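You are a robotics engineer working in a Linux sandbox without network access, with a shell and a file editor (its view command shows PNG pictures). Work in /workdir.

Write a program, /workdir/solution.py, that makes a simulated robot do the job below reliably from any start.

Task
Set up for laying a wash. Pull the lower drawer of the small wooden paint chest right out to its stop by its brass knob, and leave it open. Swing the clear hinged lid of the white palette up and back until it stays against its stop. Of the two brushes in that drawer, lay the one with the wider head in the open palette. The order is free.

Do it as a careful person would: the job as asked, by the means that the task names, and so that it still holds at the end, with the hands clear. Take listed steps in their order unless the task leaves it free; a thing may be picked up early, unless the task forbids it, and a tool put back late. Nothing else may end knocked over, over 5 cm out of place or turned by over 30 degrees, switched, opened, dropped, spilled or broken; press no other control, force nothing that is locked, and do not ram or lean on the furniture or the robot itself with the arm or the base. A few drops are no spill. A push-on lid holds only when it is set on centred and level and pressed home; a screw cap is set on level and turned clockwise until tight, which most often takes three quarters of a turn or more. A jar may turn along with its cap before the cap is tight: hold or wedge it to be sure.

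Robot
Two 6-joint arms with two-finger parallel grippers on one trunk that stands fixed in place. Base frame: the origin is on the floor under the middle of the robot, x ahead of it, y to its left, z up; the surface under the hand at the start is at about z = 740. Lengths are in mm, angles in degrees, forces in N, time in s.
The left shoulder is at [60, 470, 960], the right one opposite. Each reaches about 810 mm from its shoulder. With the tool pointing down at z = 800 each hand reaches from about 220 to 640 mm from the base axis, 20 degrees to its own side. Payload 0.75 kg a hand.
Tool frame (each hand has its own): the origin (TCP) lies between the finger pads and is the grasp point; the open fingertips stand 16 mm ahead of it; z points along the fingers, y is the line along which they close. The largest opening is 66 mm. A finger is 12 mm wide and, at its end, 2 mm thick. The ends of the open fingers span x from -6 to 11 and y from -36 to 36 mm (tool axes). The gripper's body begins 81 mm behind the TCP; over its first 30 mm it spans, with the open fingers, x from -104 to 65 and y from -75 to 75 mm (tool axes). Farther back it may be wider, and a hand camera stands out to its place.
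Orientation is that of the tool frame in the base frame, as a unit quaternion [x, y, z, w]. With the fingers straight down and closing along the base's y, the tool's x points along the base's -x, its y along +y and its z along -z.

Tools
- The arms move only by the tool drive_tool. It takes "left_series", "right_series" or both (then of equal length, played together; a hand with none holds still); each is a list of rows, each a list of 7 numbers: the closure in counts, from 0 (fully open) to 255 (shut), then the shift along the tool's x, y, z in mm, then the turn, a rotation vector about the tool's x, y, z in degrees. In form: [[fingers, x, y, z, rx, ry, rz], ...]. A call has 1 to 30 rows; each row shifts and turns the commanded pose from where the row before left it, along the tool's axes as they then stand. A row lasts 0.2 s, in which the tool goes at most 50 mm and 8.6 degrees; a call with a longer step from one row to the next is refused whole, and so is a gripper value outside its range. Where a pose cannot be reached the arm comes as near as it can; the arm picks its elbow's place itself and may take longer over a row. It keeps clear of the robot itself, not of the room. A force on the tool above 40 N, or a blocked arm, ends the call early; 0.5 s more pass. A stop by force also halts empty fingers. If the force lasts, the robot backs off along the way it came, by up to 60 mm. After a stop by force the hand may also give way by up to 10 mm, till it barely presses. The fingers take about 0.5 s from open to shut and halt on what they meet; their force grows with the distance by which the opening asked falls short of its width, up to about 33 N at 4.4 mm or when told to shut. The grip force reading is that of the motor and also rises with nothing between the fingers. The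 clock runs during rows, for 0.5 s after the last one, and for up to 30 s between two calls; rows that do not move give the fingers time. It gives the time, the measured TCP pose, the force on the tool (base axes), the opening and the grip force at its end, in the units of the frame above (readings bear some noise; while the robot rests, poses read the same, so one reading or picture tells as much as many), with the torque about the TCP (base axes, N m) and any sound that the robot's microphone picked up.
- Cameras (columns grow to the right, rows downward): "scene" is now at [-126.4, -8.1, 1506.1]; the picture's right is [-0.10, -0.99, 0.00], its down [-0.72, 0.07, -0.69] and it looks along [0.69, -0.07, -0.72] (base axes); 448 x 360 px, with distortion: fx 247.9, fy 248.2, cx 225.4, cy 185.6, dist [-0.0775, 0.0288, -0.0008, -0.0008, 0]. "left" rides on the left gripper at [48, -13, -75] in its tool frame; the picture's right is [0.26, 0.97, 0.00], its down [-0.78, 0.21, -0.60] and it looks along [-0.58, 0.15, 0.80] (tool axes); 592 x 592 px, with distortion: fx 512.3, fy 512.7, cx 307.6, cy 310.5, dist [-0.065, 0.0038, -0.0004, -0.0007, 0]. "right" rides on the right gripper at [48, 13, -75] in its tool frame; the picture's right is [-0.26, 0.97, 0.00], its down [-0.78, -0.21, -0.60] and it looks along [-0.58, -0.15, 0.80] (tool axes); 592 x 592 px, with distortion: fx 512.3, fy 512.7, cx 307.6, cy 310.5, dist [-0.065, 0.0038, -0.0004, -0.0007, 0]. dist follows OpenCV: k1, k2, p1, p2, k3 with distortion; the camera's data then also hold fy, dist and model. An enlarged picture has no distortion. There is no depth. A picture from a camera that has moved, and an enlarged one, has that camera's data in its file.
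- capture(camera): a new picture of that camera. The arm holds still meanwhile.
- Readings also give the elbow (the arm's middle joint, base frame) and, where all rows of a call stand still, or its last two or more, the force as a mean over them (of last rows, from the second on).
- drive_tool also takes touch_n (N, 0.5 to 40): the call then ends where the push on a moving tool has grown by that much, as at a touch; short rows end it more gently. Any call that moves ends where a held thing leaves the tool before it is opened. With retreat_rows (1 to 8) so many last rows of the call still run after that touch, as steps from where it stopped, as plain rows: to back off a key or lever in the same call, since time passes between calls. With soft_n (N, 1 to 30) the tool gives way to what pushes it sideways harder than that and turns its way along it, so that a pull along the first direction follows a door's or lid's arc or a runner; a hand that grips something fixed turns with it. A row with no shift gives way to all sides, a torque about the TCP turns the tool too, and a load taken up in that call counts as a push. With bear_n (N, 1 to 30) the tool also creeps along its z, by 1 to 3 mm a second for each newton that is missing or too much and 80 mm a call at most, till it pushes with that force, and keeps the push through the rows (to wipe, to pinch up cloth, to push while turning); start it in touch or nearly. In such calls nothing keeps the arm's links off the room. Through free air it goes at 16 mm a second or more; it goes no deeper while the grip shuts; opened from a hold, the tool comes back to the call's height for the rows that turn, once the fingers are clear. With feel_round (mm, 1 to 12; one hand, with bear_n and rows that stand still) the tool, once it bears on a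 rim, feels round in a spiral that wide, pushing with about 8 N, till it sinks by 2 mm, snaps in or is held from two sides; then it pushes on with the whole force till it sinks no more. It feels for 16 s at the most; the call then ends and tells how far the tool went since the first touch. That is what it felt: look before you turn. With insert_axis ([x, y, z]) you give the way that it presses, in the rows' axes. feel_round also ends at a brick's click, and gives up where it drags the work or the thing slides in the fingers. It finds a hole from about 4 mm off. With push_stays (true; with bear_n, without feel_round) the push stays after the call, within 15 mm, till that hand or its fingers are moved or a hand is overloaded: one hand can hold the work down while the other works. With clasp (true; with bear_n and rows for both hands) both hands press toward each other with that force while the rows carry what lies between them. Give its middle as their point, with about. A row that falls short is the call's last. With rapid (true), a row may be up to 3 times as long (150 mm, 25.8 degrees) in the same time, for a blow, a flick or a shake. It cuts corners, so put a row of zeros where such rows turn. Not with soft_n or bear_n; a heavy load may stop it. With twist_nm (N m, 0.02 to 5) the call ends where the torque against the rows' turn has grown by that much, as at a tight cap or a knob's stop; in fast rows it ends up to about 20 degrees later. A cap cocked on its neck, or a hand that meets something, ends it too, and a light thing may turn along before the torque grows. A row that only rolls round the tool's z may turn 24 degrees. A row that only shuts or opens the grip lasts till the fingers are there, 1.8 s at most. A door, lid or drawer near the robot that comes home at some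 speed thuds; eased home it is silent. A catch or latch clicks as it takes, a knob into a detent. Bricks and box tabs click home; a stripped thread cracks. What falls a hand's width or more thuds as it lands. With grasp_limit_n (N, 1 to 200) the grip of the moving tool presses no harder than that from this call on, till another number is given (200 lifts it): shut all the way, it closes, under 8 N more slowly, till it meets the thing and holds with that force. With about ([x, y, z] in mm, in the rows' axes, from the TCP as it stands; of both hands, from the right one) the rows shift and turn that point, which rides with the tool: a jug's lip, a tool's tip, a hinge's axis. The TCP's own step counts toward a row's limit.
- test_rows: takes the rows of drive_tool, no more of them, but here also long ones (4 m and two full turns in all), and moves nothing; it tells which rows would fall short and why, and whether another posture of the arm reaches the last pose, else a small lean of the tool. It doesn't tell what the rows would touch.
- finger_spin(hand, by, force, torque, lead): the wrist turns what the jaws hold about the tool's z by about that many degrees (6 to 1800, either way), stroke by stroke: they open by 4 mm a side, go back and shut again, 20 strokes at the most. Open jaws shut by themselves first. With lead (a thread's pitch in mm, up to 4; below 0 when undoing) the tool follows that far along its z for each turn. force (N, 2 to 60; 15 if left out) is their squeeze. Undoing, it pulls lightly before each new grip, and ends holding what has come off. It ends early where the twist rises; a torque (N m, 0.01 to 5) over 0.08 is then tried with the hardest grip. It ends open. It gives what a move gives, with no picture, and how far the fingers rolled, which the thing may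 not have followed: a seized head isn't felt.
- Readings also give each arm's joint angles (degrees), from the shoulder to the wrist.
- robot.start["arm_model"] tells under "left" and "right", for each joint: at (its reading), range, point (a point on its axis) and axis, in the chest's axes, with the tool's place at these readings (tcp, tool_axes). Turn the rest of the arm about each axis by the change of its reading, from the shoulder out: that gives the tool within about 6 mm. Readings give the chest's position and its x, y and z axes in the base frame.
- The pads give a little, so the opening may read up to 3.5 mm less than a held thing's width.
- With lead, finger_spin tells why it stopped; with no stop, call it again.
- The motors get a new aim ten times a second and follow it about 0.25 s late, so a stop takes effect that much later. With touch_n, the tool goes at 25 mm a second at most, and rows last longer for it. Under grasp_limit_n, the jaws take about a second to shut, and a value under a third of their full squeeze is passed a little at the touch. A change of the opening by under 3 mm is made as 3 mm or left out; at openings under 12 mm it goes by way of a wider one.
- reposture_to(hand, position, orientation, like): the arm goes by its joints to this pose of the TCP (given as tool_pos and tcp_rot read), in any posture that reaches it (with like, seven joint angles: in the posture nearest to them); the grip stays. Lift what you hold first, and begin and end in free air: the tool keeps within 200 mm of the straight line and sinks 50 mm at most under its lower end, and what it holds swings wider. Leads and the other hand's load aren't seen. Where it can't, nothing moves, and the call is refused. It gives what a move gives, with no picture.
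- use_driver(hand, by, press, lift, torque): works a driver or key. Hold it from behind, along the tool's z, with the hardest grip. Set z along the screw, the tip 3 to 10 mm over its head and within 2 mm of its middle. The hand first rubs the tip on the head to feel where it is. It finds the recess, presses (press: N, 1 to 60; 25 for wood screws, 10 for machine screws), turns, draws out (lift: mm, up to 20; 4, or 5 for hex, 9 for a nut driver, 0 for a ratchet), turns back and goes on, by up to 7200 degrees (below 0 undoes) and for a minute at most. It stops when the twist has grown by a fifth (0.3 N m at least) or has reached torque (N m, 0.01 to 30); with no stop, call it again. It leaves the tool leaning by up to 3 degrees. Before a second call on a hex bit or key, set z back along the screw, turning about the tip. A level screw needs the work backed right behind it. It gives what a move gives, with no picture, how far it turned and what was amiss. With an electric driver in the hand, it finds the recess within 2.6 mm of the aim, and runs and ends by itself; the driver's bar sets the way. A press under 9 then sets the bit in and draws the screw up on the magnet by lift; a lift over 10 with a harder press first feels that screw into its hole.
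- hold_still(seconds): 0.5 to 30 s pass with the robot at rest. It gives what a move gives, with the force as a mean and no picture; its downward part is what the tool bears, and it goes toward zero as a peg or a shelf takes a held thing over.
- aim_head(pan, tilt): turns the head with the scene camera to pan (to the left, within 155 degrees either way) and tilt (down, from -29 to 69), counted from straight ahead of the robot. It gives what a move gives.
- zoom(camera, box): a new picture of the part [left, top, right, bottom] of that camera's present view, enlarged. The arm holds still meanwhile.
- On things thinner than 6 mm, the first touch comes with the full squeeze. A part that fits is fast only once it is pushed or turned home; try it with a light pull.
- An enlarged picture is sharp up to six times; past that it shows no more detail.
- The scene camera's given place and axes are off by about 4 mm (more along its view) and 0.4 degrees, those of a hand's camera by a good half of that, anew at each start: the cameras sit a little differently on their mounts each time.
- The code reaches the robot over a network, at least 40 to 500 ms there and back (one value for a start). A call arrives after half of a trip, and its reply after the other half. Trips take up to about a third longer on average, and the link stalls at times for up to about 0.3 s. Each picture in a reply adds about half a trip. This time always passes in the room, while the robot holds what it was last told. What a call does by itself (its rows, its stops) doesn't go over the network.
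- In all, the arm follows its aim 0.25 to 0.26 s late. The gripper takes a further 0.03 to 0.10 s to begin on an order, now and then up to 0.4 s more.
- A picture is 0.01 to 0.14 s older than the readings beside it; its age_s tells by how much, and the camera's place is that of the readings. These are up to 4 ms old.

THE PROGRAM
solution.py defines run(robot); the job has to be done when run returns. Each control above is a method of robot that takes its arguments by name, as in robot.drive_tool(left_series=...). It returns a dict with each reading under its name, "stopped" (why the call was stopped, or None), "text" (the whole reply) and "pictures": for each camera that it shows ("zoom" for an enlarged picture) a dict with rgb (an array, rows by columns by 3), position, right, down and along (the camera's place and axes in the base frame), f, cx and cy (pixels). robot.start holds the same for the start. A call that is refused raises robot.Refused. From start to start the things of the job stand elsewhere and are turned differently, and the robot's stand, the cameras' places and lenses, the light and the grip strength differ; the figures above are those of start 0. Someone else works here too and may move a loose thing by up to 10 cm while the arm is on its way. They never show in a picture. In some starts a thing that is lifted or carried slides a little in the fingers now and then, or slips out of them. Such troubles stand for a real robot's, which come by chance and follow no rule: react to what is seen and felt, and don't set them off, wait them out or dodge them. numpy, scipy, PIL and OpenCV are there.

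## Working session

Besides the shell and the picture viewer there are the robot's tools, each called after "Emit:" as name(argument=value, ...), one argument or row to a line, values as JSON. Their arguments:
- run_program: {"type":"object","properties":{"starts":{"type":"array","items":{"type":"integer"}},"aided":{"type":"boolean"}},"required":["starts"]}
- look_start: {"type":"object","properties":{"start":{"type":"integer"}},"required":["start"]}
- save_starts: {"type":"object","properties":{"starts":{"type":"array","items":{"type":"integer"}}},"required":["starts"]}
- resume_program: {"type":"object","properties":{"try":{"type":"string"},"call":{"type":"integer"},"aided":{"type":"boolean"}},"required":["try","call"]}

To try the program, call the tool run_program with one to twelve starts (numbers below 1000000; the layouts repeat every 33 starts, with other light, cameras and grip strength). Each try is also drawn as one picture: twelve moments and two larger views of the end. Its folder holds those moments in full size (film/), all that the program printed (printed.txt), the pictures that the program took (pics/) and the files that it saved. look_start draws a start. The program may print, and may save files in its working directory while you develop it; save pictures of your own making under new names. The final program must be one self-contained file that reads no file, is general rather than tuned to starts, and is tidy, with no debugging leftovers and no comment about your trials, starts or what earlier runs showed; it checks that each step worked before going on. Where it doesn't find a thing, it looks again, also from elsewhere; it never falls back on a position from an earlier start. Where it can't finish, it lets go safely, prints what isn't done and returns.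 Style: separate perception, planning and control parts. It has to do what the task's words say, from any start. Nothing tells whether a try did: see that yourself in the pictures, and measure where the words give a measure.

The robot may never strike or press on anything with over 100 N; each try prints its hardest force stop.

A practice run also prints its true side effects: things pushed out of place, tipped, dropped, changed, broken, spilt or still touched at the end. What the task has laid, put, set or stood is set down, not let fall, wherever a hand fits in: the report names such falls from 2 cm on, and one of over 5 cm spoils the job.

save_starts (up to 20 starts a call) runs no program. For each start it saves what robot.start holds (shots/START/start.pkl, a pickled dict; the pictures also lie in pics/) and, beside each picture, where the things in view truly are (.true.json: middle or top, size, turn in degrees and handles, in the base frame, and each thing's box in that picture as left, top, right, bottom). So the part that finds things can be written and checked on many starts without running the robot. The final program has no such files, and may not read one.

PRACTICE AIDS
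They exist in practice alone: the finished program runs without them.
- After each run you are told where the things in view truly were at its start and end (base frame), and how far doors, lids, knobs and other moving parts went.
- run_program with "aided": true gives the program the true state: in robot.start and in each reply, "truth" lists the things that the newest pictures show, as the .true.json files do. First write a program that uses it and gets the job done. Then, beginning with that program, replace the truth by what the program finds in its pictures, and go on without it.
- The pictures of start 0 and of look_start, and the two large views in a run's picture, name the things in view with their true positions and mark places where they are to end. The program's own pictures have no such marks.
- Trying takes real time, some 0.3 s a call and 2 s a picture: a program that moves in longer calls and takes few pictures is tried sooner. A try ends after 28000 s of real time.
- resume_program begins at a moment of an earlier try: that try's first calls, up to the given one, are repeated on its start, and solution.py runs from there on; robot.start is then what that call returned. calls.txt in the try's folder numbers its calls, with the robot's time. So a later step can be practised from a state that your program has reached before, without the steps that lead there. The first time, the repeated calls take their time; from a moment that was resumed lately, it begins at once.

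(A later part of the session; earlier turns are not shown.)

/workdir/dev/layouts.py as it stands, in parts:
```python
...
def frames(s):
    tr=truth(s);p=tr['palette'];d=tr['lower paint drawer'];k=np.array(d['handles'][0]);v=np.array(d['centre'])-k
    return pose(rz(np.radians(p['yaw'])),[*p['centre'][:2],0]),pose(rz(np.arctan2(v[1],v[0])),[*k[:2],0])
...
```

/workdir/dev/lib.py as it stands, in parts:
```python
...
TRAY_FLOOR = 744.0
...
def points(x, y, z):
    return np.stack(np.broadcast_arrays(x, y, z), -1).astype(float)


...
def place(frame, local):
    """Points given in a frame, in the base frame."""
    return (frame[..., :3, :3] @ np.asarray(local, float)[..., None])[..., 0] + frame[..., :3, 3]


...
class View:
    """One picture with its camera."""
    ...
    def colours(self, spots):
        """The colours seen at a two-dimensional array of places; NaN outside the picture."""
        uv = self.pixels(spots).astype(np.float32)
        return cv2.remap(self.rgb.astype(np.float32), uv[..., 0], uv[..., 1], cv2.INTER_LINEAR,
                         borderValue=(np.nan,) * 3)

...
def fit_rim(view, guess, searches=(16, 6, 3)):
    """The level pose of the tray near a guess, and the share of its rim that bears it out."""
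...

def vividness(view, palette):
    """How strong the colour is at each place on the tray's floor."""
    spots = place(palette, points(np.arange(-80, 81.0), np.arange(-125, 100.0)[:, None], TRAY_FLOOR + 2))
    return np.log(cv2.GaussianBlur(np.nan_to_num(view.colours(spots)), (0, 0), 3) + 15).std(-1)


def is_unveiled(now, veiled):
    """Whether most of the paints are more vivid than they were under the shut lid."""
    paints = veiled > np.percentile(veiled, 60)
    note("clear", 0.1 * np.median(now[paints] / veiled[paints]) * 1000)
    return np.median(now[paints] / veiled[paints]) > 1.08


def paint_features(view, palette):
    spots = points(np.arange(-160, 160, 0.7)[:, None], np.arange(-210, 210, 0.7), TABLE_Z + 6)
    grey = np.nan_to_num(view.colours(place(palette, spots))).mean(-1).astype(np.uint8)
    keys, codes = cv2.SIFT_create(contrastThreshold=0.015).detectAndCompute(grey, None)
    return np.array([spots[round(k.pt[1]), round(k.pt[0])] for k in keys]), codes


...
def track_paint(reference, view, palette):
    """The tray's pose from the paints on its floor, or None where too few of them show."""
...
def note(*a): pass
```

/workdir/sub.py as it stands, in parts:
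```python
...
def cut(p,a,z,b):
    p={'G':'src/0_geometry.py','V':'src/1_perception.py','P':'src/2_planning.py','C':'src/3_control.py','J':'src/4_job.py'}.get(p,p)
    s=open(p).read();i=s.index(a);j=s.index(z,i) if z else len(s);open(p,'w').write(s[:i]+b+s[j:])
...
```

```bash
cd /workdir; cat dev/t_viv.py; cat dev/layouts.py | head -40; cat runs/090_start244/pics/210_zoom.json | head -c 900; echo; cat dev/t_job.py; cat build.sh; cat sub.py
```

```text
import sys,json,glob,os
from dbg import *
from PIL import Image
def load(p):
    d=json.load(open(p+'.json'));d['rgb']=np.array(Image.open(p+'.png').convert('RGB'));return d
def viv(view,palette):
    spots=points(np.arange(-80,81,1.0),np.arange(-125,100,1.0)[:,None],TRAY_FLOOR+2)
    rgb=np.log(cv2.GaussianBlur(np.nan_to_num(view.colours(place(palette,spots))),(0,0),3)+15)
    return rgb.std(-1)
for run in sorted(sum([glob.glob('/workdir/runs/'+a+'*') for a in sys.argv[1:]],[])):
    zs=sorted(int(os.path.basename(f).split('_')[0]) for f in glob.glob(run+'/pics/*_zoom.json'))
    cam={z:json.load(open(run+'/pics/%03d_zoom.json'%z)) for z in zs}
    same=lambda a,b: b in cam and abs(cam[a]['f']-cam[b]['f'])<8 and abs(cam[a]['cx']-cam[b]['cx'])<8 and abs(cam[a]['cy']-cam[b]['cy'])<8
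    last=[z for z in zs if same(z,z-1) and z-2 in cam and not same(z,z+1)][:14]
    pk=sorted(glob.glob(run+'/job*.pkl'),key=lambda f:int(f.split('job')[1][:-4]))
    ds=[pickle.load(open(f,'rb'))[0] for f in pk[:16]];out=[];ref=None
    for k,z in enumerate(last):
        v=View(load(run+'/pics/%03d_zoom'%z));g=track_paint(ds[0]['paints'],v,ds[min(k,len(ds)-1)]['palette'])
        if g is None: out.append('?');continue
        p,_=fit_rim(v,g,(6,3));c=viv(v,p)
        if ref is None: ref=c
        m=ref>np.percentile(ref,60)
        if k>2: out.append('%.0f/%.0f'%(100*vividness(v,p)/ds[0]['veiled'],100*np.median(c[m]/ref[m])))
    print(run[-12:],*out,flush=True)
import json,glob,cv2
from kin import *
def truth(s):
    tr={}
    for f in glob.glob('/workdir/shots/%d/pics/*.true.json'%s):
        j=json.load(open(f));j=j if isinstance(j,list) else j.get('things',j)
        tr.update({t['name']:t for t in j})
    return tr
def frames(s):
    tr=truth(s);p=tr['palette'];d=tr['lower paint drawer'];k=np.array(d['handles'][0]);v=np.array(d['centre'])-k
    return pose(rz(np.radians(p['yaw'])),[*p['centre'][:2],0]),pose(rz(np.arctan2(v[1],v[0])),[*k[:2],0])
if __name__=='__main__':
    ims=[]
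    for s in range(35):
        im=np.full((230,280,3),255,np.uint8)
        if s<33:
            P,C=frames(s)
            def box(F,x0,x1,y0,y1,col):
                p=np.array([[x0,y0,0,1],[x1,y0,0,1],[x1,y1,0,1],[x0,y1,0,1]])@F.T
                cv2.polylines(im,[np.c_[140-p[:,1]/4,245-p[:,0]/4].round().astype(np.int32)],True,col)
            box(np.eye(4),0,176,-600,600,(0,0,0));box(P,-107,107,-156,156,(255,0,0));box(P,107,127,-30,30,(255,0,0));box(P,-222,-134,-161,161,(0,170,0))
            box(C,19,262,-195,195,(0,80,160));box(C,-136,19,-183,183,(0,0,255));box(C,-163,-136,-10,10,(0,0,255))
            cv2.putText(im,str(s),(5,20),0,.6,(0,0,0))
        ims.append(im)
    cv2.imwrite('v/a.png',np.vstack([np.hstack(ims[i:i+5]) for i in range(0,35,5)]))
{"position": [-131.5, 6.7, 1498.4], "right": [0.0873, -0.9962, 0.0], "down": [-0.7859, -0.0689, -0.6145], "along": [0.6122, 0.0536, -0.7889], "f": 992.7, "cx": 305.3, "cy": 143.2, "age_s": 0.022}
# offline run of the whole Job with ideal motion and perception: finds planning failures
from lib import *
import lib,sys,os,time,traceback,pickle
from t_all import scene,rel
START={'left':np.array([0.1,-3.8,89,-0.1,95.5,0.2]),'right':np.array([28.2,0.5,83,0,97.1,28.1])}
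class FArm:
    def __init__(s,n):
        s.name=n;s.nominal=s.model=ArmModel(n);s.joints=START[n];s.width=s.opening=66.
    tool=property(lambda s:s.model.tool(s.joints))
class FMotion:
    def __init__(s,robot): s.arms={n:FArm(n) for n in SIDES}
    def follow(s,paths,*a,**k):
        for n,p in paths.items(): s.arms[n].joints=np.atleast_2d(p)[-1]+W.rng.normal(size=6)*.1
    arrive=follow
    def rest(s,n): pass
    def miss(s,n,g): return np.zeros(3)
    def jaws(s,n,o):
        a=s.arms[n];a.opening=o;f=sys._getframe(1).f_code.co_name
        a.width=min(o,66) if o else {'drag':TAB_WIDTH,'take_knob':KNOB_SIZE}.get(f,9.)
        return a.width
class FEyes:
    def __init__(s,r): s.wide=s;s.position=np.array([-131.,7,1499])
    def __getattr__(s,k): return lambda *a,**k:None
class W: pass
lib.Motion,lib.Eyes=FMotion,FEyes
lib.is_tipped=lambda *a:W.job.used<W.need
lib.find_knob=lambda v,e:e+W.rng.normal(size=3)*2
lib.sight_handle=lambda *a:W.rng.normal()*2
lib.sight_grip=lambda *a:None
lib.measure_travel=lambda *a:W.job.travel
lib.is_unveiled=lambda *a:W.job.lid_angle==LID_STOP
lib.fit_arm=lambda n,*a:(W.ms[n],1)
lib.paint_features=lib.vividness=lambda *a:1
jit=lambda p,d,y:shift([*W.rng.normal(size=2)*d,0])@p@flat_pose(0,0,W.rng.normal()*y)
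J0=Job
class J(J0):
    def __init__(s,r): J0.__init__(s,r);W.job=s
    def find_palette(s): return W.p
    def find_chest(s): return W.c
    def follow_chest(s):
        if s.travel>150 and sys._getframe(1).f_code.co_name=='draw_to_stop': W.c=W.c@shift(-2*X)
        s.chest=W.c
    def confirm_palette(s,w=5): return np.zeros(3) if w<30 else W.rng.normal(size=3)*[4,4,0]
    def find_brush(s): return W.b if W.b is not None else W.c@W.b0
    def shove(s,g): W.log.append('shove');J0.shove(s,g);W.p=jit(g,2,.6)
    def pry(s):
        W.log.append('pry');s.used=s.pry_force;J0.pry(s);W.p=jit(W.p,4,1.5)
    def swing(s): W.log.append('swing');J0.swing(s);W.p=jit(W.p,2,1)
    def pull(s): W.log.append('pull');J0.pull(s)
    def hand_over(s): W.log.append('over');J0.hand_over(s)
    def set_down(s,m): W.b=s.holder.model.tool(m.joints[3])@np.linalg.inv(s.grip);J0.set_down(s,m)
lib.Job=J;lib.MOST_TROUBLES=2
def note(t,*a):
    if t=='TROUBLE':
        W.log.append('TROUBLE[%s <%s>]'%(a[0],' '.join(f.name for f in traceback.extract_tb(a[0].__traceback__)[2:] if 'lib' in f.filename)))
lib.note=note;lib.print=lambda *a:W.log.append(a[0]) if a[0]!='Trouble:' else 0
pt=lib.plan_transit
def pt2(*a):
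    t=time.time()
    try:
        r=pt(*a)
        if len(r)>1 and os.environ.get('DUMP'): pickle.dump(a,open('/tmp/tr/%d_%d_%d.pkl'%(*W.key,time.time()*1000),'wb'))
        return r
    except Trouble: pickle.dump(a,open('/tmp/transit_%d_%d.pkl'%W.key,'wb'));raise
    finally: W.slow=max(W.slow,time.time()-t)
lib.plan_transit=pt2
class Rob: Refused=KeyError
def one(a):
    W.key=a;W.rng=r=np.random.default_rng(a[0]*100+a[1]);W.ms,W.p,W.c=scene(*a);home=W.p;W.log=[];W.b=None;W.slow=0
    W.need=r.choice([20,20,20,28,36])
    W.b0=pose(spin(Z,r.choice([90,-90])+r.uniform(-5,5)),[r.uniform(-82,-45),r.uniform(-45,45),DRAWER_FLOOR+HANDLE_RADIUS])
    if not os.environ.get('WIDE'): W.b0=pose(spin(Z,-90+r.uniform(-5,5)),[r.uniform(-70,-50),r.choice([29,r.uniform(-30,95)]),DRAWER_FLOOR+HANDLE_RADIUS])
    W.log.append('b%.0f,%.0f,%.0f'%(*W.b0[:2,3],yaw_of(W.b0)))
    t=time.time();lib.run(Rob)
    return '%2d/%d %s %s %.0fs transit%.1f'%(*a,rel(W.p,home),' '.join(W.log),time.time()-t,W.slow)+(' DISPLACED' if apart(W.p,home)[0]>50 or apart(W.p,home)[1]>30 else '')
if __name__=='__main__':
    from multiprocessing import Pool
    K=int(os.environ.get("K",2));K0=int(os.environ.get("K0",0))
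    for r in Pool(2).imap(one,[(s,k) for s in [int(a) for a in sys.argv[1:]] or [i for i in range(33) if i not in(6,8)] for k in range(K0,K0+K)]): print(r,flush=True)
#!/bin/bash
# lib = all parts (with note() debug calls); final = note() statements stripped; else experiment importing lib
cd /workdir; python3 - "$@" <<'P'
import glob,sys,ast
s='\n\n'.join(open(f).read() for f in sorted(glob.glob('src/[0-9]*.py')))
open('dev/lib.py','w').write(s+"\n\ndef note(*a): pass\n")
if len(sys.argv)>1:
    if sys.argv[1]=='final':
        drop={i for n in ast.walk(ast.parse(s)) if isinstance(n,ast.Expr) and isinstance(n.value,ast.Call) and getattr(n.value.func,'id','')=='note' for i in range(n.lineno,n.end_lineno+1)}
        s=''.join(l for i,l in enumerate(s.splitlines(True),1) if i not in drop and 'self.reply = ' not in l);ast.parse(s)
    else: s="import sys;sys.path.insert(0,'/workdir/dev')\nfrom lib import *\nimport lib\n"+open(sys.argv[1]).read()
    open('solution.py','w').write(s)
P
def sub(p,a,b,n=1):
    p={'G':'src/0_geometry.py','V':'src/1_perception.py','P':'src/2_planning.py','C':'src/3_control.py','J':'src/4_job.py'}.get(p,p)
    s=open(p).read();assert s.count(a)>=1,(p,a);open(p,'w').write(s.replace(a,b) if n==0 else s.replace(a,b,n))
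def cut(p,a,z,b):
    p={'G':'src/0_geometry.py','V':'src/1_perception.py','P':'src/2_planning.py','C':'src/3_control.py','J':'src/4_job.py'}.get(p,p)
    s=open(p).read();i=s.index(a);j=s.index(z,i) if z else len(s);open(p,'w').write(s[:i]+b+s[j:])
G,V,P,C,J=['/workdir/src/'+n for n in ('0_geometry.py','1_perception.py','2_planning.py','3_control.py','4_job.py')]
```

```bash
cd /workdir; ./build.sh; cat > dev/t_veil2.py <<'E'
# rectified tray floors at every survey of some runs -> /tmp/veil/RUN.pkl
import sys,json,glob,os,pickle
from lib import *
from layouts import frames
from PIL import Image
def load(p):
    d=json.load(open(p+'.json'));d['rgb']=np.array(Image.open(p+'.png').convert('RGB'));return View(d)
def one(run):
    name=os.path.basename(run);s=int(name.split('start')[1]);p=frames(s%33)[0]
    ns=sorted({int(os.path.basename(f)[:3]) for f in glob.glob(run+'/pics/*.json')})
    groups=[]
    for n in ns:
        if groups and n==groups[-1][-1]+1: groups[-1].append(n)
        else: groups.append([n])
    ref=None;out=[]
    for g in groups:
        zs=[n for n in g if os.path.exists(run+'/pics/%03d_zoom.png'%n)]
        if len(zs)<4: continue
        if ref is None:
            for z in zs[1:6]:
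                v=load(run+'/pics/%03d_zoom'%z);q,sh=fit_rim(v,p)
                if sh>.5: p=q;ref=paint_features(v,p);break
            if ref is None: return name+' no ref'
        else:
            z=zs[1];v=load(run+'/pics/%03d_zoom'%z);q=track_paint(ref,v,p)
            if q is None: continue
            p,sh=fit_rim(v,q,(6,3))
        out.append((z,p,np.nan_to_num(v.colours(place(p,points(np.arange(-80,81.0),np.arange(-125,100.0)[:,None],TRAY_FLOOR+2)))).astype(np.uint8)))
    pickle.dump(out,open('/tmp/veil/%s.pkl'%name,'wb'));return '%s %d'%(name,len(out))
if __name__=='__main__':
    os.makedirs('/tmp/veil',exist_ok=True);cv2.setNumThreads(1)
    from multiprocessing import Pool
    print(*Pool(2).map(one,sorted(sum([glob.glob('/workdir/runs/'+a+'*') for a in sys.argv[1:]],[]))),sep=', ')
E
cd dev; time OMP_NUM_THREADS=1 python3 t_veil2.py 070 071 073 074 080 082 085 086 087 089 090
```

```text
070_start113 0, 070_start114 0, 070_start115 0, 070_start116 0, 070_start117 0, 070_start118 0, 070_start119 0, 070_start120 0, 070_start121 0, 070_start122 0, 070_start123 0, 070_start124 0, 071_start125 0, 071_start126 0, 071_start127 0, 071_start128 0, 071_start129 0, 071_start130 0, 071_start131 0, 071_start132 0, 071_start133 0, 071_start135 0, 071_start141 0, 071_start146 0, 073_start136 0, 073_start137 0, 073_start139 0, 073_start142 0, 073_start143 0, 073_start144 0, 073_start145 0, 073_start147 0, 073_start148 0, 073_start149 0, 073_start150 0, 073_start151 0, 074_start138 0, 074_start140 0, 074_start152 0, 074_start153 0, 074_start154 0, 074_start155 0, 074_start156 0, 074_start157 0, 074_start158 0, 074_start159 0, 074_start160 0, 074_start161 0, 080_start162 0, 080_start163 0, 080_start164 0, 080_start165 0, 080_start166 0, 080_start167 0, 080_start168 0, 080_start169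 0, 080_start170 0, 080_start171 0, 080_start172 0, 080_start173 0, 082_start174 0, 082_start175 0, 082_start176 0, 082_start177 0, 082_start178 0, 082_start179 0, 082_start180 0, 082_start181 0, 082_start182 0, 082_start183 0, 082_start184 0, 082_start185 0, 085_start186 0, 085_start187 0, 085_start188 0, 085_start189 0, 085_start190 0, 085_start191 0, 085_start192 0, 085_start193 0, 085_start194 0, 085_start195 0, 085_start196 0, 085_start197 0, 086_start198 8, 086_start199 8, 086_start200 9, 086_start201 9, 086_start202 11, 086_start203 7, 086_start204 3, 086_start205 12, 086_start206 3, 086_start207 8, 086_start208 9, 086_start209 4, 087_start210 6, 087_start211 8, 087_start212 8, 087_start213 5, 087_start214 8, 087_start215 9, 087_start216 6, 087_start217 8, 087_start218 12, 087_start219 9, 087_start220 8, 087_start221 8, 089_start222 7, 089_start223 9, 089_start224 9, 089_start225 6, 089_start226 10, 089_start227 7, 089_start228 8, 089_start229 10, 089_start230 9, 089_start231 8, 089_start232 7, 089_start233 9, 090_start234 8, 090_start235 7, 090_start236 6, 090_start237 3, 090_start238 11, 090_start239 3, 090_start240 8, 090_start241 8, 090_start242 9, 090_start243 6, 090_start244 22, 090_start245 8
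real	0m42.338s
user	1m5.304s
sys	0m0.417s
```

```bash
cd /workdir/dev; cat > t_veil3.py <<'E'
import glob,pickle,os
from lib import *
def blur(a): return cv2.GaussianBlur(a.astype(np.float32),(0,0),3)
def viv(a): return np.log(blur(a)+15).std(-1)
def old(n,v):
    n,v=viv(n),viv(v);m=v>np.percentile(v,60);return np.median(n[m]/v[m])
def unsat(n,v):
    ok=blur((np.maximum(n,v).max(-1)>245))<0.1
    n,v=viv(n),viv(v);m=ok&(v>np.percentile(v[ok],60));return np.median(n[m]/v[m])
def bright(n,v):
    ok=blur((v.max(-1)>235))<0.1
    n,v=blur(n).mean(-1),blur(v).mean(-1);m=ok&(v>np.percentile(v[ok],60));return np.median(n[m]/v[m])
def contrast(n,v):
    ok=blur((v.max(-1)>245))<0.1
    n,v=blur(n)[ok].ravel(),blur(v)[ok].ravel();return np.log(n+15).std()/np.log(v+15).std()
def lin(n,v):
    ok=blur((v.max(-1)>245))<0.1
    n,v=blur(n)[ok].ravel(),blur(v)[ok].ravel();return n.std()/v.std()
if __name__=='__main__':
  for f in sorted(glob.glob('/tmp/veil/*.pkl')):
    o=pickle.load(open(f,'rb'))
    if len(o)<4: continue
    print(f[-7:-4],'sat%2d'%(100*(o[-1][2].max(-1)>250).mean()),*['%d/%d/%d/%d/%d'%tuple(100*g(b[2],o[0][2]) for g in (old,unsat,bright,contrast,lin)) for b in o[2:9]])
E
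python3 t_veil3.py
```

```text
198 sat 3 99/99/99/99/99 99/99/99/101/103 98/98/97/99/98 99/99/98/99/99 124/125/132/126/145 126/127/130/129/143
199 sat 0 100/100/100/100/100 99/99/100/108/110 99/99/100/108/111 99/99/100/108/111 125/126/134/118/123 125/126/130/120/121
200 sat 0 99/99/100/100/100 99/99/99/99/100 99/99/98/93/89 129/130/132/112/119 129/130/132/112/119 129/130/132/112/119 129/130/128/112/114
201 sat 0 99/99/99/99/99 99/99/99/98/97 100/100/99/88/79 124/125/134/112/118 124/124/134/112/119 125/125/119/115/116 125/125/119/115/116
202 sat 2 99/99/96/94/88 98/98/97/95/90 98/98/96/95/90 99/99/99/102/106 130/134/133/123/138 131/134/133/123/138 130/134/133/123/138
203 sat 1 100/100/99/94/91 101/101/99/91/85 125/131/132/113/118 125/131/132/113/118 125/130/128/116/119
205 sat 0 99/99/99/99/99 98/98/99/100/100 98/98/98/99/99 99/99/95/95/86 99/99/95/96/86 98/98/95/96/86 98/98/98/97/96
207 sat 8 99/99/100/100/100 99/99/99/99/98 99/99/101/98/99 124/132/135/121/139 124/132/135/121/139 123/131/133/125/140
208 sat 0 99/99/100/100/100 99/99/100/100/103 99/99/101/102/111 130/131/136/131/155 130/131/136/131/155 130/131/134/137/153 130/131/134/137/154
209 sat 0 99/99/100/100/100 101/101/99/91/83
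210 sat 0 125/127/132/112/118 125/127/133/112/118 127/127/118/114/114 127/128/118/114/114
211 sat 7 100/100/100/100/100 99/99/100/107/109 97/97/100/102/108 116/121/130/116/127 116/121/130/116/127 116/122/128/119/129
212 sat 0 99/99/99/100/100 98/98/99/95/97 99/99/100/94/95 125/125/133/114/119 124/124/133/114/119 126/126/108/113/114
213 sat12 100/100/99/99/98 123/134/133/123/140 122/134/133/122/140
214 sat 7 100/100/100/99/99 99/99/100/113/124 99/99/101/117/131 130/138/133/127/143 131/138/133/128/143 131/138/132/134/144
215 sat 9 100/100/101/101/105 99/99/101/109/118 124/141/131/125/142 124/141/131/124/142 124/141/131/124/142 125/138/130/125/139 125/138/129/124/139
216 sat 3 99/99/99/99/99 126/128/134/125/144 126/128/134/125/145 125/127/132/126/142
217 sat 0 99/99/99/100/100 100/100/100/100/102 99/99/100/105/112 127/128/133/125/140 128/128/133/125/141 129/129/132/130/143
218 sat 0 100/100/100/100/100 100/100/101/96/89 100/100/102/102/104 100/100/102/109/109 115/115/133/123/130 115/115/133/121/129 115/115/132/117/126
219 sat 0 99/99/100/99/99 99/99/100/100/100 99/99/100/100/100 99/99/100/97/99 128/129/133/130/151 127/128/133/130/151 128/129/131/132/147
220 sat 0 100/100/100/99/100 99/99/100/98/98 99/99/101/102/106 125/127/132/111/120 124/126/132/111/120 125/127/129/117/120
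221 sat 0 99/99/100/99/99 100/100/103/98/99 98/98/104/110/123 128/128/139/129/151 128/128/140/129/151 127/127/136/128/149
222 sat 1 100/100/99/101/101 99/99/99/96/95 131/136/133/114/121 130/135/133/114/121 129/132/131/119/124
223 sat 0 100/100/100/100/100 100/100/99/100/99 99/99/100/100/100 98/98/96/95/94 125/125/129/124/142 125/126/129/124/142 125/125/126/131/140
224 sat 2 99/99/99/97/98 98/98/99/100/104 99/100/102/106/118 126/136/136/127/151 126/136/136/127/151 125/136/136/127/151 125/133/133/124/144
225 sat 6 100/100/99/96/91 122/128/134/120/133 122/128/134/120/134 123/128/133/125/135
226 sat 8 99/99/100/99/99 100/100/99/104/103 100/100/99/102/98 100/100/99/98/91 100/100/99/98/91 123/132/132/121/130 123/133/132/121/130
227 sat 8 99/99/100/111/122 126/134/133/122/136 126/134/133/122/136 126/133/131/125/137 126/133/131/125/137
228 sat 0 99/99/100/102/101 99/99/100/100/100 124/124/134/114/117 124/124/133/114/117 124/124/128/114/116 124/124/128/115/116
229 sat11 100/99/100/99/99 99/99/100/101/102 126/133/134/123/142 127/133/134/123/142 125/133/133/123/142 126/133/134/123/142 127/133/131/131/146
230 sat 2 98/98/99/95/96 98/98/99/95/91 99/99/99/96/95 122/123/126/113/117 122/123/126/113/117 122/123/126/113/116 124/125/121/113/116
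231 sat 4 99/99/100/99/99 98/98/99/100/101 98/98/98/99/98 98/98/98/99/98 126/130/133/128/148 128/129/131/130/145
232 sat 0 99/99/99/99/99 98/98/100/109/111 128/129/133/117/123 129/129/133/117/123 128/129/125/115/117
233 sat 3 100/100/99/99/99 99/99/99/99/99 99/100/98/96/96 126/128/133/112/118 126/127/133/112/118 128/130/131/116/118 128/130/131/116/118
234 sat11 99/99/99/101/102 100/100/99/100/99 122/133/132/122/139 122/132/132/122/139 123/131/130/126/140 123/131/130/126/140
235 sat 1 100/100/100/102/104 100/100/101/102/105 128/129/133/114/119 128/130/133/114/119 134/133/129/119/119
236 sat 0 100/100/99/91/86 127/127/133/108/114 127/127/132/108/114 127/127/125/113/116
238 sat 0 99/99/99/99/99 98/98/99/101/100 98/98/98/98/97 98/98/98/99/97 117/117/131/113/120 118/118/130/113/120 117/118/130/113/120
240 sat 0 100/100/100/100/100 100/100/99/100/98 98/98/100/98/98 122/123/135/119/139 122/122/135/119/139 123/124/133/120/136
241 sat 0 99/99/100/99/100 99/99/101/100/104 99/99/102/102/110 126/128/135/129/150 127/128/135/129/150 128/128/133/129/146
242 sat 0 100/100/99/99/99 97/97/98/102/103 99/99/99/103/105 99/99/99/95/90 128/128/133/116/125 128/128/133/116/125 128/128/131/117/122
243 sat 3 100/100/99/88/80 123/131/132/111/116 122/130/132/111/116 124/129/127/112/112
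244 sat41 99/100/100/108/115 95/99/102/105/115 106/122/122/110/121 108/138/123/117/127 107/138/123/117/126 107/136/122/116/126 93/95/101/105/112
245 sat 3 99/100/99/99/99 99/99/100/98/101 98/98/98/95/97 126/134/130/113/121 126/135/130/113/121 127/132/127/117/123
```

```bash
cd /workdir; cat > /tmp/e.py <<'E'
import sys;sys.path.insert(0,'/workdir')
from sub import *
cut(V,'def vividness','def paint_features','''def vividness(view, palette):
    """How strong the colour is at each place on the tray's floor; NaN where the picture is overexposed."""
    spots = place(palette, points(np.arange(-80, 81.0), np.arange(-125, 100.0)[:, None], TRAY_FLOOR + 2))
    rgb = np.nan_to_num(view.colours(spots))
    burnt = cv2.GaussianBlur(np.float32(rgb.max(-1) > 245), (0, 0), 3) > 0.1
    return np.where(burnt, np.nan, np.log(cv2.GaussianBlur(rgb, (0, 0), 3) + 15).std(-1))


def is_unveiled(now, veiled):
    """Whether most of the paints are more vivid than they were under the shut lid."""
    shown = np.isfinite(now + veiled)
    paints = shown & (veiled > np.percentile(veiled[shown], 60))
    note("clear", 100 * np.median(now[paints] / veiled[paints]))
    return np.median(now[paints] / veiled[paints]) > 1.08


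''')
E
python3 /tmp/e.py; sed -n 290,340p src/2_planning.py; cd dev; for f in t_s6.py t_s6b.py t_s6d.py t_all.py; do echo "#### $f"; cat $f; done
```

```text
    return max((best_path(model, tools, BRUSH_OPENING, boxes, work, 0.15 * abs(tilt)) for model in models.values()),
               key=score_of)


def plan_pry(models, palette, boxes, force):
    """The lid's catch is stronger than the tray is heavy, and only the pads grip the tray. So one open hand takes
    a front corner, holds the side wall down with one pad and rolls until its other finger has raised the lid's edge.
    The other hand backs the opposite corner. The paths run: above, off, on (through the roll), off, above."""
    toe, dips, rolls = 21.0, np.array([36.0, 39, 42]), np.linspace(9, 26.5 + 0.22 * force, 4)
    work = [*ROOM, *palette_boxes(palette, 0)]
    options = []
    for side in (1, -1):
        front, rear = hands_along(models, palette, side)
        rot = spin(X, -side * rolls) @ tool_rot(180 + side * toe, dips[:, None])
        pad, lifter = points(0, -side * FULL_OPENING / 2, TIP), points(-6, side * FULL_OPENING / 2, TIP)
        spot = points(TRAY_HALF[0] - 1 - (rot[:, :1] @ (lifter - pad))[..., 0], side * TRAY_HALF[1], TABLE_Z + 12)
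        on = pose(rot, spot) @ shift(-pad)
        off, above = shift([15, 15 * side, 2]), shift([28, 28 * side, 70])
        tools = through(above @ on[:, 0], off @ on[:, 0], on, off @ on[:, -1], above @ on[:, -1])
        options.append([best_path(front, palette @ tools, FULL_OPENING, boxes, work, (dips - 48) * 2, force),
                        plan_fork(rear, -np.array([1, side]), np.array([palette] * len(rolls)), boxes, force)])
    return max(options, key=total)


# ---- the lid and the drawer ----

def plan_stretch(model, palette, first, last, boxes):
    """Open jaws straddle the lid's edge from one angle to another: one finger lifts the lid, the other eases it down
    beyond its balance. The path runs: four poses that lead in, seven along the arc, and out."""
    edges = np.array([(TAB_X, 0, 0), *((LID_HALF[0], side * 125, 0) for side in (1, -1)),
                      *((80, side * LID_HALF[1], 90 * side) for side in (1, -1))])
    edge, roll, skew, tilt, end_skew, end_tilt = grid(range(len(edges)), (90, -90), (0, -30, 30),
                                                      (0, 30) if first else (10,), (0, -35, 35), (-40, -15, 10))
    rim = flat_pose(*edges[edge.astype(int)].T)
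    angles = np.r_[first, np.linspace(first + 15, last, 6)] if first else np.linspace(20, last, 7)
    rot = (spin(Y, -np.linspace(tilt, end_tilt, 7).T)
           @ tool_rot(180 + np.linspace(skew, end_skew, 7).T, 0, roll[:, None]))
    lower_tip = shift(points(0, np.sign(roll) * FULL_OPENING / 2, -TIP))
    brink = 6 * np.sin(np.radians(abs(skew))) - 11 * (edge == 0)
    bearing = pose(rot, points(brink - 1, 0, LID_Z[0])[:, None]) @ shift(13 * Z) @ lower_tip[:, None]
    balanced = np.clip((angles - 55) / 25, first > 0, 1)[:, None, None]
    shallow = (edges[edge.astype(int), 2] != 0) & (not first)
    hold = bearing + balanced * (pose(rot, points(np.where(shallow, -4, -22), 0, np.mean(LID_Z))[:, None]) - bearing)
    arc = lid_frame(pose(), angles) @ rim[:, None] @ hold
    if first:
        lead = [arc[:, 0] @ shift(-back * Z) for back in (80, 60, 40, 20)]
    else:
        rot = spin(Y, -17) @ tool_rot(180 + skew, 0, roll)
        lead = [rim @ pose(rot, points(brink + out, 0, z)) @ lower_tip
                for out, z in ((45, 835), (26, 768), (-1, 776), (-9, 793))]
    tools = palette @ through(*lead, arc, arc[:, -1] @ shift(-70 * Z))
#### t_s6.py
from t_all import *
import lib
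np.set_printoptions(suppress=True,precision=0,linewidth=200)
def pull2(models, chest, travel, boxes, verbose=False):
    heading, dip, lean = grid((0, -10, 10), (28, 36, 44, 52, 60), (0, -20, 20, -35, 35, -50, 50))
    travels = np.maximum(PULLS, travel)
    on = pose((spin(X, lean) @ tool_rot(heading, dip))[:, None], points(-travels - 3, 0, KNOB_Z))
    tools = chest @ through(on[:, 0] @ shift(-60 * Z), on, shift([-15, 0, 50]) @ on[:, -1])
    work = [*ROOM, *chest_boxes(chest), *drawer_boxes(chest, np.r_[travel, travels, DRAWER_TRAVEL])]
    cost = abs(heading) * 0.4 + (dip - 28) * 0.25 + abs(lean) * 0.2 - 8
    if verbose:
        j,s=rate_paths(models['left'],tools,KNOB_OPENING,boxes,work,cost)
        for i in np.argsort(-s)[:5]:
            n=i%len(dip);print('   ',heading[n],dip[n],lean[n],'%.1f'%s[i],j[i,1],j[i,-2],clearance(models['left'],j[i],KNOB_OPENING,boxes,work).min())
    return max((best_path(model, tools, KNOB_OPENING, boxes, work, cost) for model in models.values()), key=score_of)
def stand(places, chest):
    def behind(box):
        lean, height = np.radians(LID_STOP - 90), min(box.high[2] - HINGE[2], 2 * LID_HALF[0])
        reach = (LID_Z[1] - HINGE[2]) / np.cos(lean) + height * np.tan(lean)
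        return separation([Box(places, (HINGE[0] - reach, -LID_HALF[1], 0), (HINGE[0], LID_HALF[1], 0))], [box])
    drawer, trays = open_drawer(chest), Box(places, (*-TRAY_HALF, 0), (*TRAY_HALF, 0))
    beside_drawer = np.min([separation([trays], drawer), *map(behind, drawer)], 0)
    return np.min([*map(behind, [DECK, *chest_boxes(chest)]), beside_drawer + 5], 0)
if __name__=='__main__':
  for k in range(2):
    ms,h,c=scene(6,k);print('home',h[:2,3],yaw_of(h),'chest',c[:2,3],yaw_of(c))
    pull2(ms,c,0,TRUNK,True)
    P=places_around(h,36,4,np.arange(-20,21,2));r=stand(P,c);i=r.argmax();e=P[i];print(' stand',rel(e,h),r[i])
    T=[*furniture(c,155),*palette_boxes(e,109)]
    for b in ((-61,30,-90),(-70,-30,-90),(-50,90,-90)):
        try:
            g,m=plan_pick(ms,c@pose(spin(Z,b[2]),[*b[:2],762]),e,T);print(' pick',b,sc([m]),m.joints[-1],sc([plan_lay(ms[m.name],g,e,T)]))
        except Trouble as x: print(' pick',b,x)
    W=places_around(h,220,20,np.arange(-40,61,10));r=room_to_open(W,c);ok=(r>8)&supported(W,h,c);W=W[ok];r=r[ok]
    o=np.argsort(mismatch(W,h))[:30]
    for i in o:
        g=W[i];B=furniture(c,0);B1=furniture(c,155)
        print('  ',g[:2,3],'%.0f'%yaw_of(g),'room %.0f'%r[i],'| shove',sc(plan_shove(ms,h,g,B)),'| pry',sc(plan_pry(ms,g,B,20)),'| pull',sc([pull2(ms,c,0,[*TRUNK,*palette_boxes(g,0)])]),'| swing',sc(plan_swing(ms,g,B1)),'| tow',sc([plan_tow(ms,g,e,B1)]),'%.0f'%stand(blend(g,e,9),c).min())
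#### t_s6b.py
from t_s6 import *
def drag_dbg(model, way, boxes):
    import lib
    bp=lib.best_path
    def b2(model,tools,*a,**k):
        j,s=rate_paths(model,tools,*a,**k);dip, roll, side = grid((66, 54, 42, 30), (0, 180), (1, -1))
        for i in np.argsort(-s)[:3]:
            n=i%len(dip);print('     ',dip[n],roll[n],side[n],'%.0f'%s[i],j[i,0],j[i,4],j[i,-1],clearance(model,j[i],66,boxes,ROOM))
        return bp(model,tools,*a,**k)
    lib.best_path=b2;r=plan_drag(model,way,boxes);lib.best_path=bp;return r
def depth(g,c): return place(np.linalg.inv(c @ TABLE_EDGE), g[..., :3, 3])[..., 0]
for k in range(4):
    ms,h,c=scene(6,k);print('home',h[:2,3],yaw_of(h),'chest',c[:2,3],yaw_of(c))
    print(' pull at home',sc([pull2(ms,c,0,[*TRUNK,*palette_boxes(h,0)])]))
    P=places_around(h,36,4,np.arange(-20,21,2));r=stand(P,c);i=r.argmax();e=P[i];print(' stand',rel(e,h),r[i])
    W=places_around(h,260,5,np.arange(0,41,4));r=room_to_open(W,c);d=depth(W,c);B1=furniture(c,155)
    for dmin in (87,75,60):
        i=np.where((d>=dmin)&(W[:,1,3]<300),r,-99).argmax();g=W[i];T=[*B1,*palette_boxes(g,109)]
        o=''
        for b in ((-61,30,-90),(-70,-30,-90),(-50,90,-90)):
            try:
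                gr,m=plan_pick(ms,c@pose(spin(Z,b[2]),[*b[:2],762]),g,T);o+=' '+sc([m])+'/'+sc([plan_lay(ms[m.name],gr,g,T)])
            except Trouble as x: o+=' none'
        print('  d%d'%dmin,g[:2,3],'%.0f'%yaw_of(g),'room %.0f'%r[i],'| shove',sc(plan_shove(ms,h,g,B1)),'%.0f'%separation(palette_boxes(blend(h,g,9),0)[-2:],open_drawer(c)).min(),'| pry',sc(plan_pry(ms,g,B1,20)),sc(plan_pry(ms,g,B1,36)),'| swing',sc(plan_swing(ms,g,B1)),'| tow',sc([plan_tow(ms,g,e,B1)]),'%.0f'%stand(blend(g,e,9),c).min(),'| pick',o)
    drag_dbg(ms['left'],blend(h,g,4),B1)
#### t_s6d.py
from t_s6 import *
for s in range(33):
    o='%2d'%s
    for k in range(3):
        ms,h,c=scene(s,k);P=places_around(h,44,4,np.arange(-26,27,2));P=P[supported(P,h,c)]
        o+='  open %4.0f stand %4.0f'%(room_to_open(P,c).max(),stand(P,c).max())
    print(o)
#### t_all.py
from lib import *
from layouts import frames
import sys,time,os,pickle
S=pickle.load(open('/workdir/dev/models.pkl','rb'))
F=float(os.environ.get("F",20));K=int(os.environ.get("K",4));K0=int(os.environ.get("K0",0))
sc=lambda mv:' '.join('%s%.0f'%(m.name[0],m.score) for m in mv)
rel=lambda a,b:'(%4.0f %4.0f %3.0f)'%(*(a-b)[:2,3],wrap(yaw_of(a)-yaw_of(b)))
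def scene(s,k):
    ms,dp,dy,dc=S[(5*s+k)%len(S)];p,c=frames(s)
    return ms,shift(dp)@p@flat_pose(0,0,dy),shift(dc)@c
def one(a):
    s,k=a;ms,p,c=scene(s,k);B=furniture(c,0);t=time.time()
    o='%2d/%d %4.0f %4.0f %4.0f '%(s,k,*p[:2,3],yaw_of(p))
    try:
        e=plan_open_place(ms,p,p,c,B);o+='end'+rel(e,p)
        y=plan_pry_place(ms,p,e,c,B,F);o+=' pry'+rel(y,p)
        e=plan_open_place(ms,y,p,c,B);o+=' end'+rel(e,p)+' d%.0f room%.0f'%(apart(e,p)[0],room_to_open(e,c))
        o+=' | pry '+sc(plan_pry(ms,y,B,F))+(lambda r:' %s '%('DRAWER1' if r[0] else 'lid1')+sc(r[1]))(plan_opening(ms,e,c))
        for a,b in ((p,y),(y,e)):
            if sum(apart(a,b))>1:o+=' shove '+sc(plan_shove(ms,a,b,B))
    except Trouble as x: o+=' FAIL '+str(x)
    return o+' %.0fs'%(time.time()-t)
if __name__=='__main__':
    from multiprocessing import Pool
    for r in Pool(2).imap(one,[(s,k) for s in [int(a) for a in sys.argv[1:]] or range(33) for k in range(K0,K0+K)]): print(r,flush=True)
```

Emit:
look_start(
  start=6,
)

```text
clock: 0.0
left_tool_pos: [187.1, 469.8, 913.3]
left_tcp_rot: [0.0, 0.996, -0.001, 0.09]
left_contact_force: [-0.3, -0.2, 0.4]
left_torque: [0.0, 0.15, -0.03]
left_gripper_width: 65.9
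left_grasp_force: 0.1
left_joint angles: [-0.1, -51.2, 0.0, 157.6, 0.1, 63.3, -0.1]
left_elbow: [-136.1, 470.1, 1194.0]
right_tool_pos: [187.7, -470.1, 914.4]
right_tcp_rot: [0.0, 0.995, -0.001, 0.096]
right_contact_force: [-0.3, 0.0, -0.2]
right_torque: [0.0, 0.03, -0.02]
right_gripper_width: 65.9
right_grasp_force: 0.0
right_joint angles: [0.2, -51.8, 0.0, 157.6, -0.1, 63.2, 0.2]
right_elbow: [-138.9, -471.0, 1192.0]
chest position: [-2.0, -4.7, 960.0]
chest axes: [[1.0, 0.0, 0.0023], [0.0, 1.0, 0.0054], [-0.0023, -0.0054, 1.0]]
head pan, tilt: [31.7, 47.0]
pictures: runs/091_start6/pics/000_scene.png, runs/091_start6/pics/000_right.png, runs/091_start6/pics/000_left.png
```

View /workdir/runs/091_start6/pics/000_scene.png

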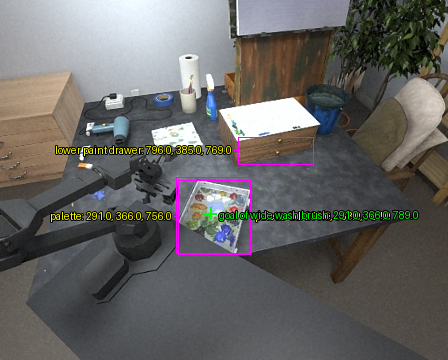

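```bash
cd /workdir; ./build.sh; cd dev; time python3 t_s6b.py; cat e_run.py; cat dbg.py; cat ../nt.sh
```

```text
home [291. 364.] 107.09419004008507 chest [727. 305.] 49.513988458001265
 pull at home l-4
 stand ( -28   20  20) 22.57180079431049
  d87 [391. 179.] 127 room 16 | shove l-inf r-inf -4 | pry l21 r24 l18 r21 | swing l26 r41 | tow l23 -6 | pick  l1/l24 l-6/l-inf l6/l23
  d75 [401. 149.] 127 room 26 | shove l-inf r-inf -0 | pry l21 r24 l18 r23 | swing l26 r41 | tow l23 -7 | pick  l1/l24 l-6/l-inf l6/l23
  d60 [406. 134.] 131 room 32 | shove l-inf r-inf 1 | pry l21 r24 l18 r23 | swing l25 r41 | tow l23 -7 | pick  l1/l24 l-6/l-inf l6/l23
      66.0 0.0 1.0 -inf [ -39.  -18.  153.   27.   53. -119.] [ -27.    7.  152.   42.   35. -142.] [ 40.  -4. 138.   8.  22. -20.] [ -1. -15.  -9.   2.  10.  20.  34.  53.  45.  82.]
      66.0 0.0 -1.0 -inf [ -33.   -6.  141.   20.   61. -137.] [ -27.    6.  153.   42.   35. -143.] [ 40.  -4. 138.   8.  22. -20.] [31. 17. 22. 11.  4. 20. 34. 53. 45. 82.]
      66.0 180.0 1.0 -inf [-39. -18. 153.  27.  53.  61.] [-27.   7. 152.  42.  35.  38.] [ 40.  -4. 138.   8.  22. 160.] [  4. -12. -11.  -5.  10.  24.  34.  45.  33.  59.]
home [297. 367.] 106.73721661237838 chest [727. 304.] 49.513988458001265
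 pull at home l5
 stand (   0  -36   8) 21.1143520314763
  d87 [392. 177.] 127 room 16 | shove l-inf r-inf -6 | pry l21 r24 l18 r22 | swing l26 r41 | tow l24 10 | pick  l3/l23 l-3/l-inf l7/l23
  d75 [412. 137.] 131 room 26 | shove l-inf r-inf -6 | pry l20 r24 l18 r23 | swing l24 r41 | tow l24 12 | pick  l3/l23 l-3/l-inf l7/l23
  d60 [407. 132.] 131 room 33 | shove l-inf r-inf -3 | pry l21 r24 l19 r23 | swing l24 r41 | tow l24 15 | pick  l3/l23 l-3/l-inf l7/l23
      66.0 0.0 1.0 -inf [ -41.  -19.  154.   30.   53. -119.] [ -29.    6.  153.   45.   34. -142.] [ 41.  -4. 139.   9.  21. -16.] [ 1. -8. -4.  9. 17. 23. 37. 55. 47. 83.]
      66.0 0.0 -1.0 -inf [ -35.   -7.  142.   23.   60. -137.] [ -29.    5.  154.   45.   34. -143.] [ 41.  -4. 139.   9.  21. -16.] [39. 25. 27. 18. 11. 23. 37. 55. 47. 83.]
      66.0 180.0 1.0 -inf [-41. -19. 154.  30.  53.  61.] [-29.   6. 153.  45.  34.  38.] [ 41.  -4. 139.   9.  21. 164.] [11. -6. -9.  1. 17. 29. 37. 47. 35. 62.]
home [292. 371.] 106.614420195125 chest [726. 305.] 49.513988458001265
 pull at home l5
 stand ( -24   24  20) 25.24227289330659
  d87 [392. 176.] 127 room 17 | shove l-inf r-inf -5 | pry l21 r24 l18 r22 | swing l26 r41 | tow l23 -12 | pick  l1/l24 l-5/l-inf l6/l23
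  d75 [397. 156.] 127 room 24 | shove l-inf r-inf -2 | pry l21 r24 l18 r23 | swing l26 r41 | tow l23 -10 | pick  l1/l24 l-5/l-inf l6/l23
  d60 [402. 136.] 131 room 29 | shove l-inf r-inf -0 | pry l21 r23 l18 r23 | swing l24 r41 | tow l23 -10 | pick  l1/l24 l-5/l-inf l6/l23
      66.0 0.0 1.0 -inf [ -40.  -20.  154.   28.   53. -119.] [ -27.    5.  154.   43.   34. -142.] [ 42.  -4. 139.   6.  22. -16.] [ -0. -13.  -9.   4.  12.  20.  33.  50.  43.  80.]
      66.0 0.0 -1.0 -inf [ -34.   -8.  143.   21.   60. -137.] [ -28.    5.  155.   43.   34. -143.] [ 42.  -4. 139.   6.  22. -16.] [36. 20. 23. 13.  6. 20. 33. 50. 43. 80.]
      66.0 180.0 1.0 -inf [-40. -20. 154.  28.  53.  61.] [-27.   5. 154.  43.  34.  38.] [ 42.  -4. 139.   6.  22. 164.] [  6. -10. -11.  -3.  12.  24.  33.  42.  30.  56.]
home [286. 363.] 106.89718735236607 chest [717. 301.] 49.513988458001265
 pull at home l5
 stand ( -24   24  20) 20.600680834178746
  d87 [391. 163.] 127 room 15 | shove l-inf r-inf -8 | pry l21 r24 l18 r23 | swing l26 r41 | tow l23 -14 | pick  l3/l23 l-3/l-inf l7/l23
  d75 [406. 133.] 131 room 23 | shove l-inf r-inf -7 | pry r-inf l-inf r-inf l-inf | swing l25 r41 | tow l23 -14 | pick  l3/l23 l-3/l-inf l7/l23
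  d60 [401. 133.] 131 room 26 | shove l-inf r-inf -5 | pry l21 r23 l19 r23 | swing l25 r41 | tow l23 -13 | pick  l3/l23 l-3/l-inf l7/l23
      66.0 0.0 1.0 -inf [ -42.  -19.  153.   32.   53. -120.] [ -30.    6.  153.   46.   34. -142.] [ 38.  -5. 140.  13.  21. -20.] [ -1. -20. -12.  -2.   5.  18.  30.  49.  42.  79.]
      66.0 0.0 -1.0 -inf [ -36.   -7.  142.   25.   60. -138.] [ -30.    5.  154.   47.   34. -143.] [ 38.  -5. 140.  13.  21. -20.] [27. 13. 19.  7. -0. 18. 30. 49. 42. 79.]
      66.0 180.0 1.0 -inf [-42. -19. 153.  32.  53.  60.] [-30.   6. 153.  46.  34.  38.] [ 38.  -5. 140.  13.  21. 160.] [ -0. -17. -11.  -8.   5.  20.  30.  41.  29.  56.]
from dbg import *
pt=lib.plan_transit;cnt=[0]
def pt2(*a):
    try: return pt(*a)
    except Trouble: cnt[0]+=1;pickle.dump(a,open('transit%d.pkl'%cnt[0],'wb'));raise
lib.plan_transit=pt2
def run(robot): full(robot)
from lib import *
np.set_printoptions(suppress=True,precision=1,linewidth=200)
def truth(robot,cam='scene'): return {t['name']:t for t in robot.capture(camera=cam)['truth']}
def pal(robot,cam='scene'):
    t=truth(robot,cam);p=t.get('palette',{});return '%s y%s t%s lid %s'%([int(v) for v in p.get('centre',[])],p.get('yaw'),p.get('tilt'),t.get('palette lid',{}).get('now'))
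def setup(robot):
    j=Job(robot);j.park();j.eyes.turn(5,52);j.palette=j.find_palette();j.chest=j.find_chest()
    print('cal',[round(j.calibrate(n),2) for n in SIDES]);j.palette=j.find_palette()
    return j
import pickle
def save(j,name='state'): pickle.dump((j.models,j.palette,j.chest,j.lid_angle,j.travel,getattr(j,'home',None)),open(name+'.pkl','wb'))
def restore(robot,f):
    if 'scene' not in robot.start.get('pictures',{}): robot.start['pictures']=robot.capture(camera='scene')['pictures']
    if 'left_tool_pos' not in robot.start: robot.start.update({k:v for k,v in robot.hold_still(seconds=.5).items() if k!='pictures'})
    j=Job(robot);ms,j.palette,j.chest,j.lid_angle,j.travel,j.home=pickle.load(open('/workdir/'+f,'rb'))
    for n in ms: j.arms[n].model=ms[n]
    return j
import lib
def fmt(a):
    if isinstance(a,Move): return '%s%.0f'%(a.name[0],a.score)
    if isinstance(a,np.ndarray) and a.shape==(4,4): return '<%.0f %.0f y%.1f>'%(*a[:2,3],yaw_of(a))
    if isinstance(a,(list,tuple,np.ndarray)) and np.ndim(a if isinstance(a,np.ndarray) else [0])>0: return '['+' '.join(map(fmt,a))+']'
    if isinstance(a,(float,np.floating,np.ndarray)): return '%.2f'%a if abs(a)<1 else '%.1f'%a
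    return str(a)
def state(robot):
    r=robot.capture(camera='scene');t={x['name']:x for x in r.get('truth',[])};p=t.get('palette',{})
    return 'T[%s y%s t%s lid %s dr %s]'%(' '.join('%.0f'%v for v in p.get('centre',[])),p.get('yaw'),p.get('tilt'),t.get('palette lid',{}).get('now'),t.get('lower paint drawer',{}).get('now'))
def notes(robot,deep=(),out=None):
    def note(tag,*a):
        if tag=='miss' and max(a[:-1])<a[-1]+8: return
        print(tag,*map(fmt,a),state(robot) if tag in deep else '',flush=True,file=out)
    lib.note=note;return note
import traceback
def full(robot,pkl=None,deep=('survey','down'),trace=False,body=None,first=0,holder=None):
    out=open('notes.txt','w');jobs=[];cnt=[first]
    if pkl:
        if 'scene' not in robot.start.get('pictures',{}): robot.start['pictures']=robot.capture(camera='scene')['pictures']
        if 'left_tool_pos' not in robot.start: robot.start.update({k:v for k,v in robot.hold_still(seconds=.5).items() if k!='pictures'})
    init=Job.__init__
    def i2(self,r):
        init(self,r);jobs.append(self)
        if pkl:
            d,ms=pickle.load(open('/workdir/runs/'+pkl,'rb'));vars(self).update(d)
            for n in ms:
                if ms[n].offsets.any(): self.arms[n].model=ms[n]
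            if holder: self.holder=self.arms[holder];self.holder.opening=0
    Job.__init__=i2
    class R:
        def __getattr__(s,k):
            v=getattr(robot,k)
            if k in('start','Refused'): return v
            cnt[0]+=1;return v
    n0=notes(R(),(*deep,'f') if 'truth' in robot.start else (),out)
    def note(tag,*a):
        if tag=='TROUBLE': a=(str(a[0])[:70],'<'+' '.join(f.name for f in traceback.extract_tb(a[0].__traceback__)[1:])+'>')
        n0(tag,*a,*(['#%d'%cnt[0]] if tag in('survey','TROUBLE') else []))
        if tag=='survey':
            j=jobs[0];pickle.dump(({k:v for k,v in vars(j).items() if k not in('motion','arms','eyes','holder')},j.models),open('job%d.pkl'%cnt[0],'wb'))
    lib.note=note
    if trace:
        f0=Motion.follow
        def f1(m,paths,pace,push=None):
            try: f0(m,paths,pace,push)
            finally: note('f',*[x for n,p in paths.items() for x in (n[0],np.round(m.miss(n,np.atleast_2d(p)[-1])).astype(int).tolist(),'q',np.round(m.arms[n].joints).astype(int).tolist(),'F',np.round(m.reply[n+'_contact_force']).astype(int).tolist())],[f.name+str(f.lineno) for f in traceback.extract_stack() if f.filename.endswith('lib.py') and f.name not in('run','arrive')][-2:])
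        Motion.follow=f1
    if body: body(Job(R()),note)
    else: lib.run(R())
#!/bin/bash
for r in "$@"; do echo "== $r"; grep -v '^share\|^travel\|^cal\|^stop\|^meet\|^lay\|^hold\|^confirm\|^sight\|^pulling' runs/$r/notes.txt | tail -n +3 | sed 's/^survey \(<[^>]*>\).*#/S\1#/;s/ 756 / /;s/ t0 / /;s/the force on the tool passed its limit/force/' | cut -c1-140 | head -${N:-60}; done
real	0m28.949s
user	0m28.716s
sys	0m0.364s
```

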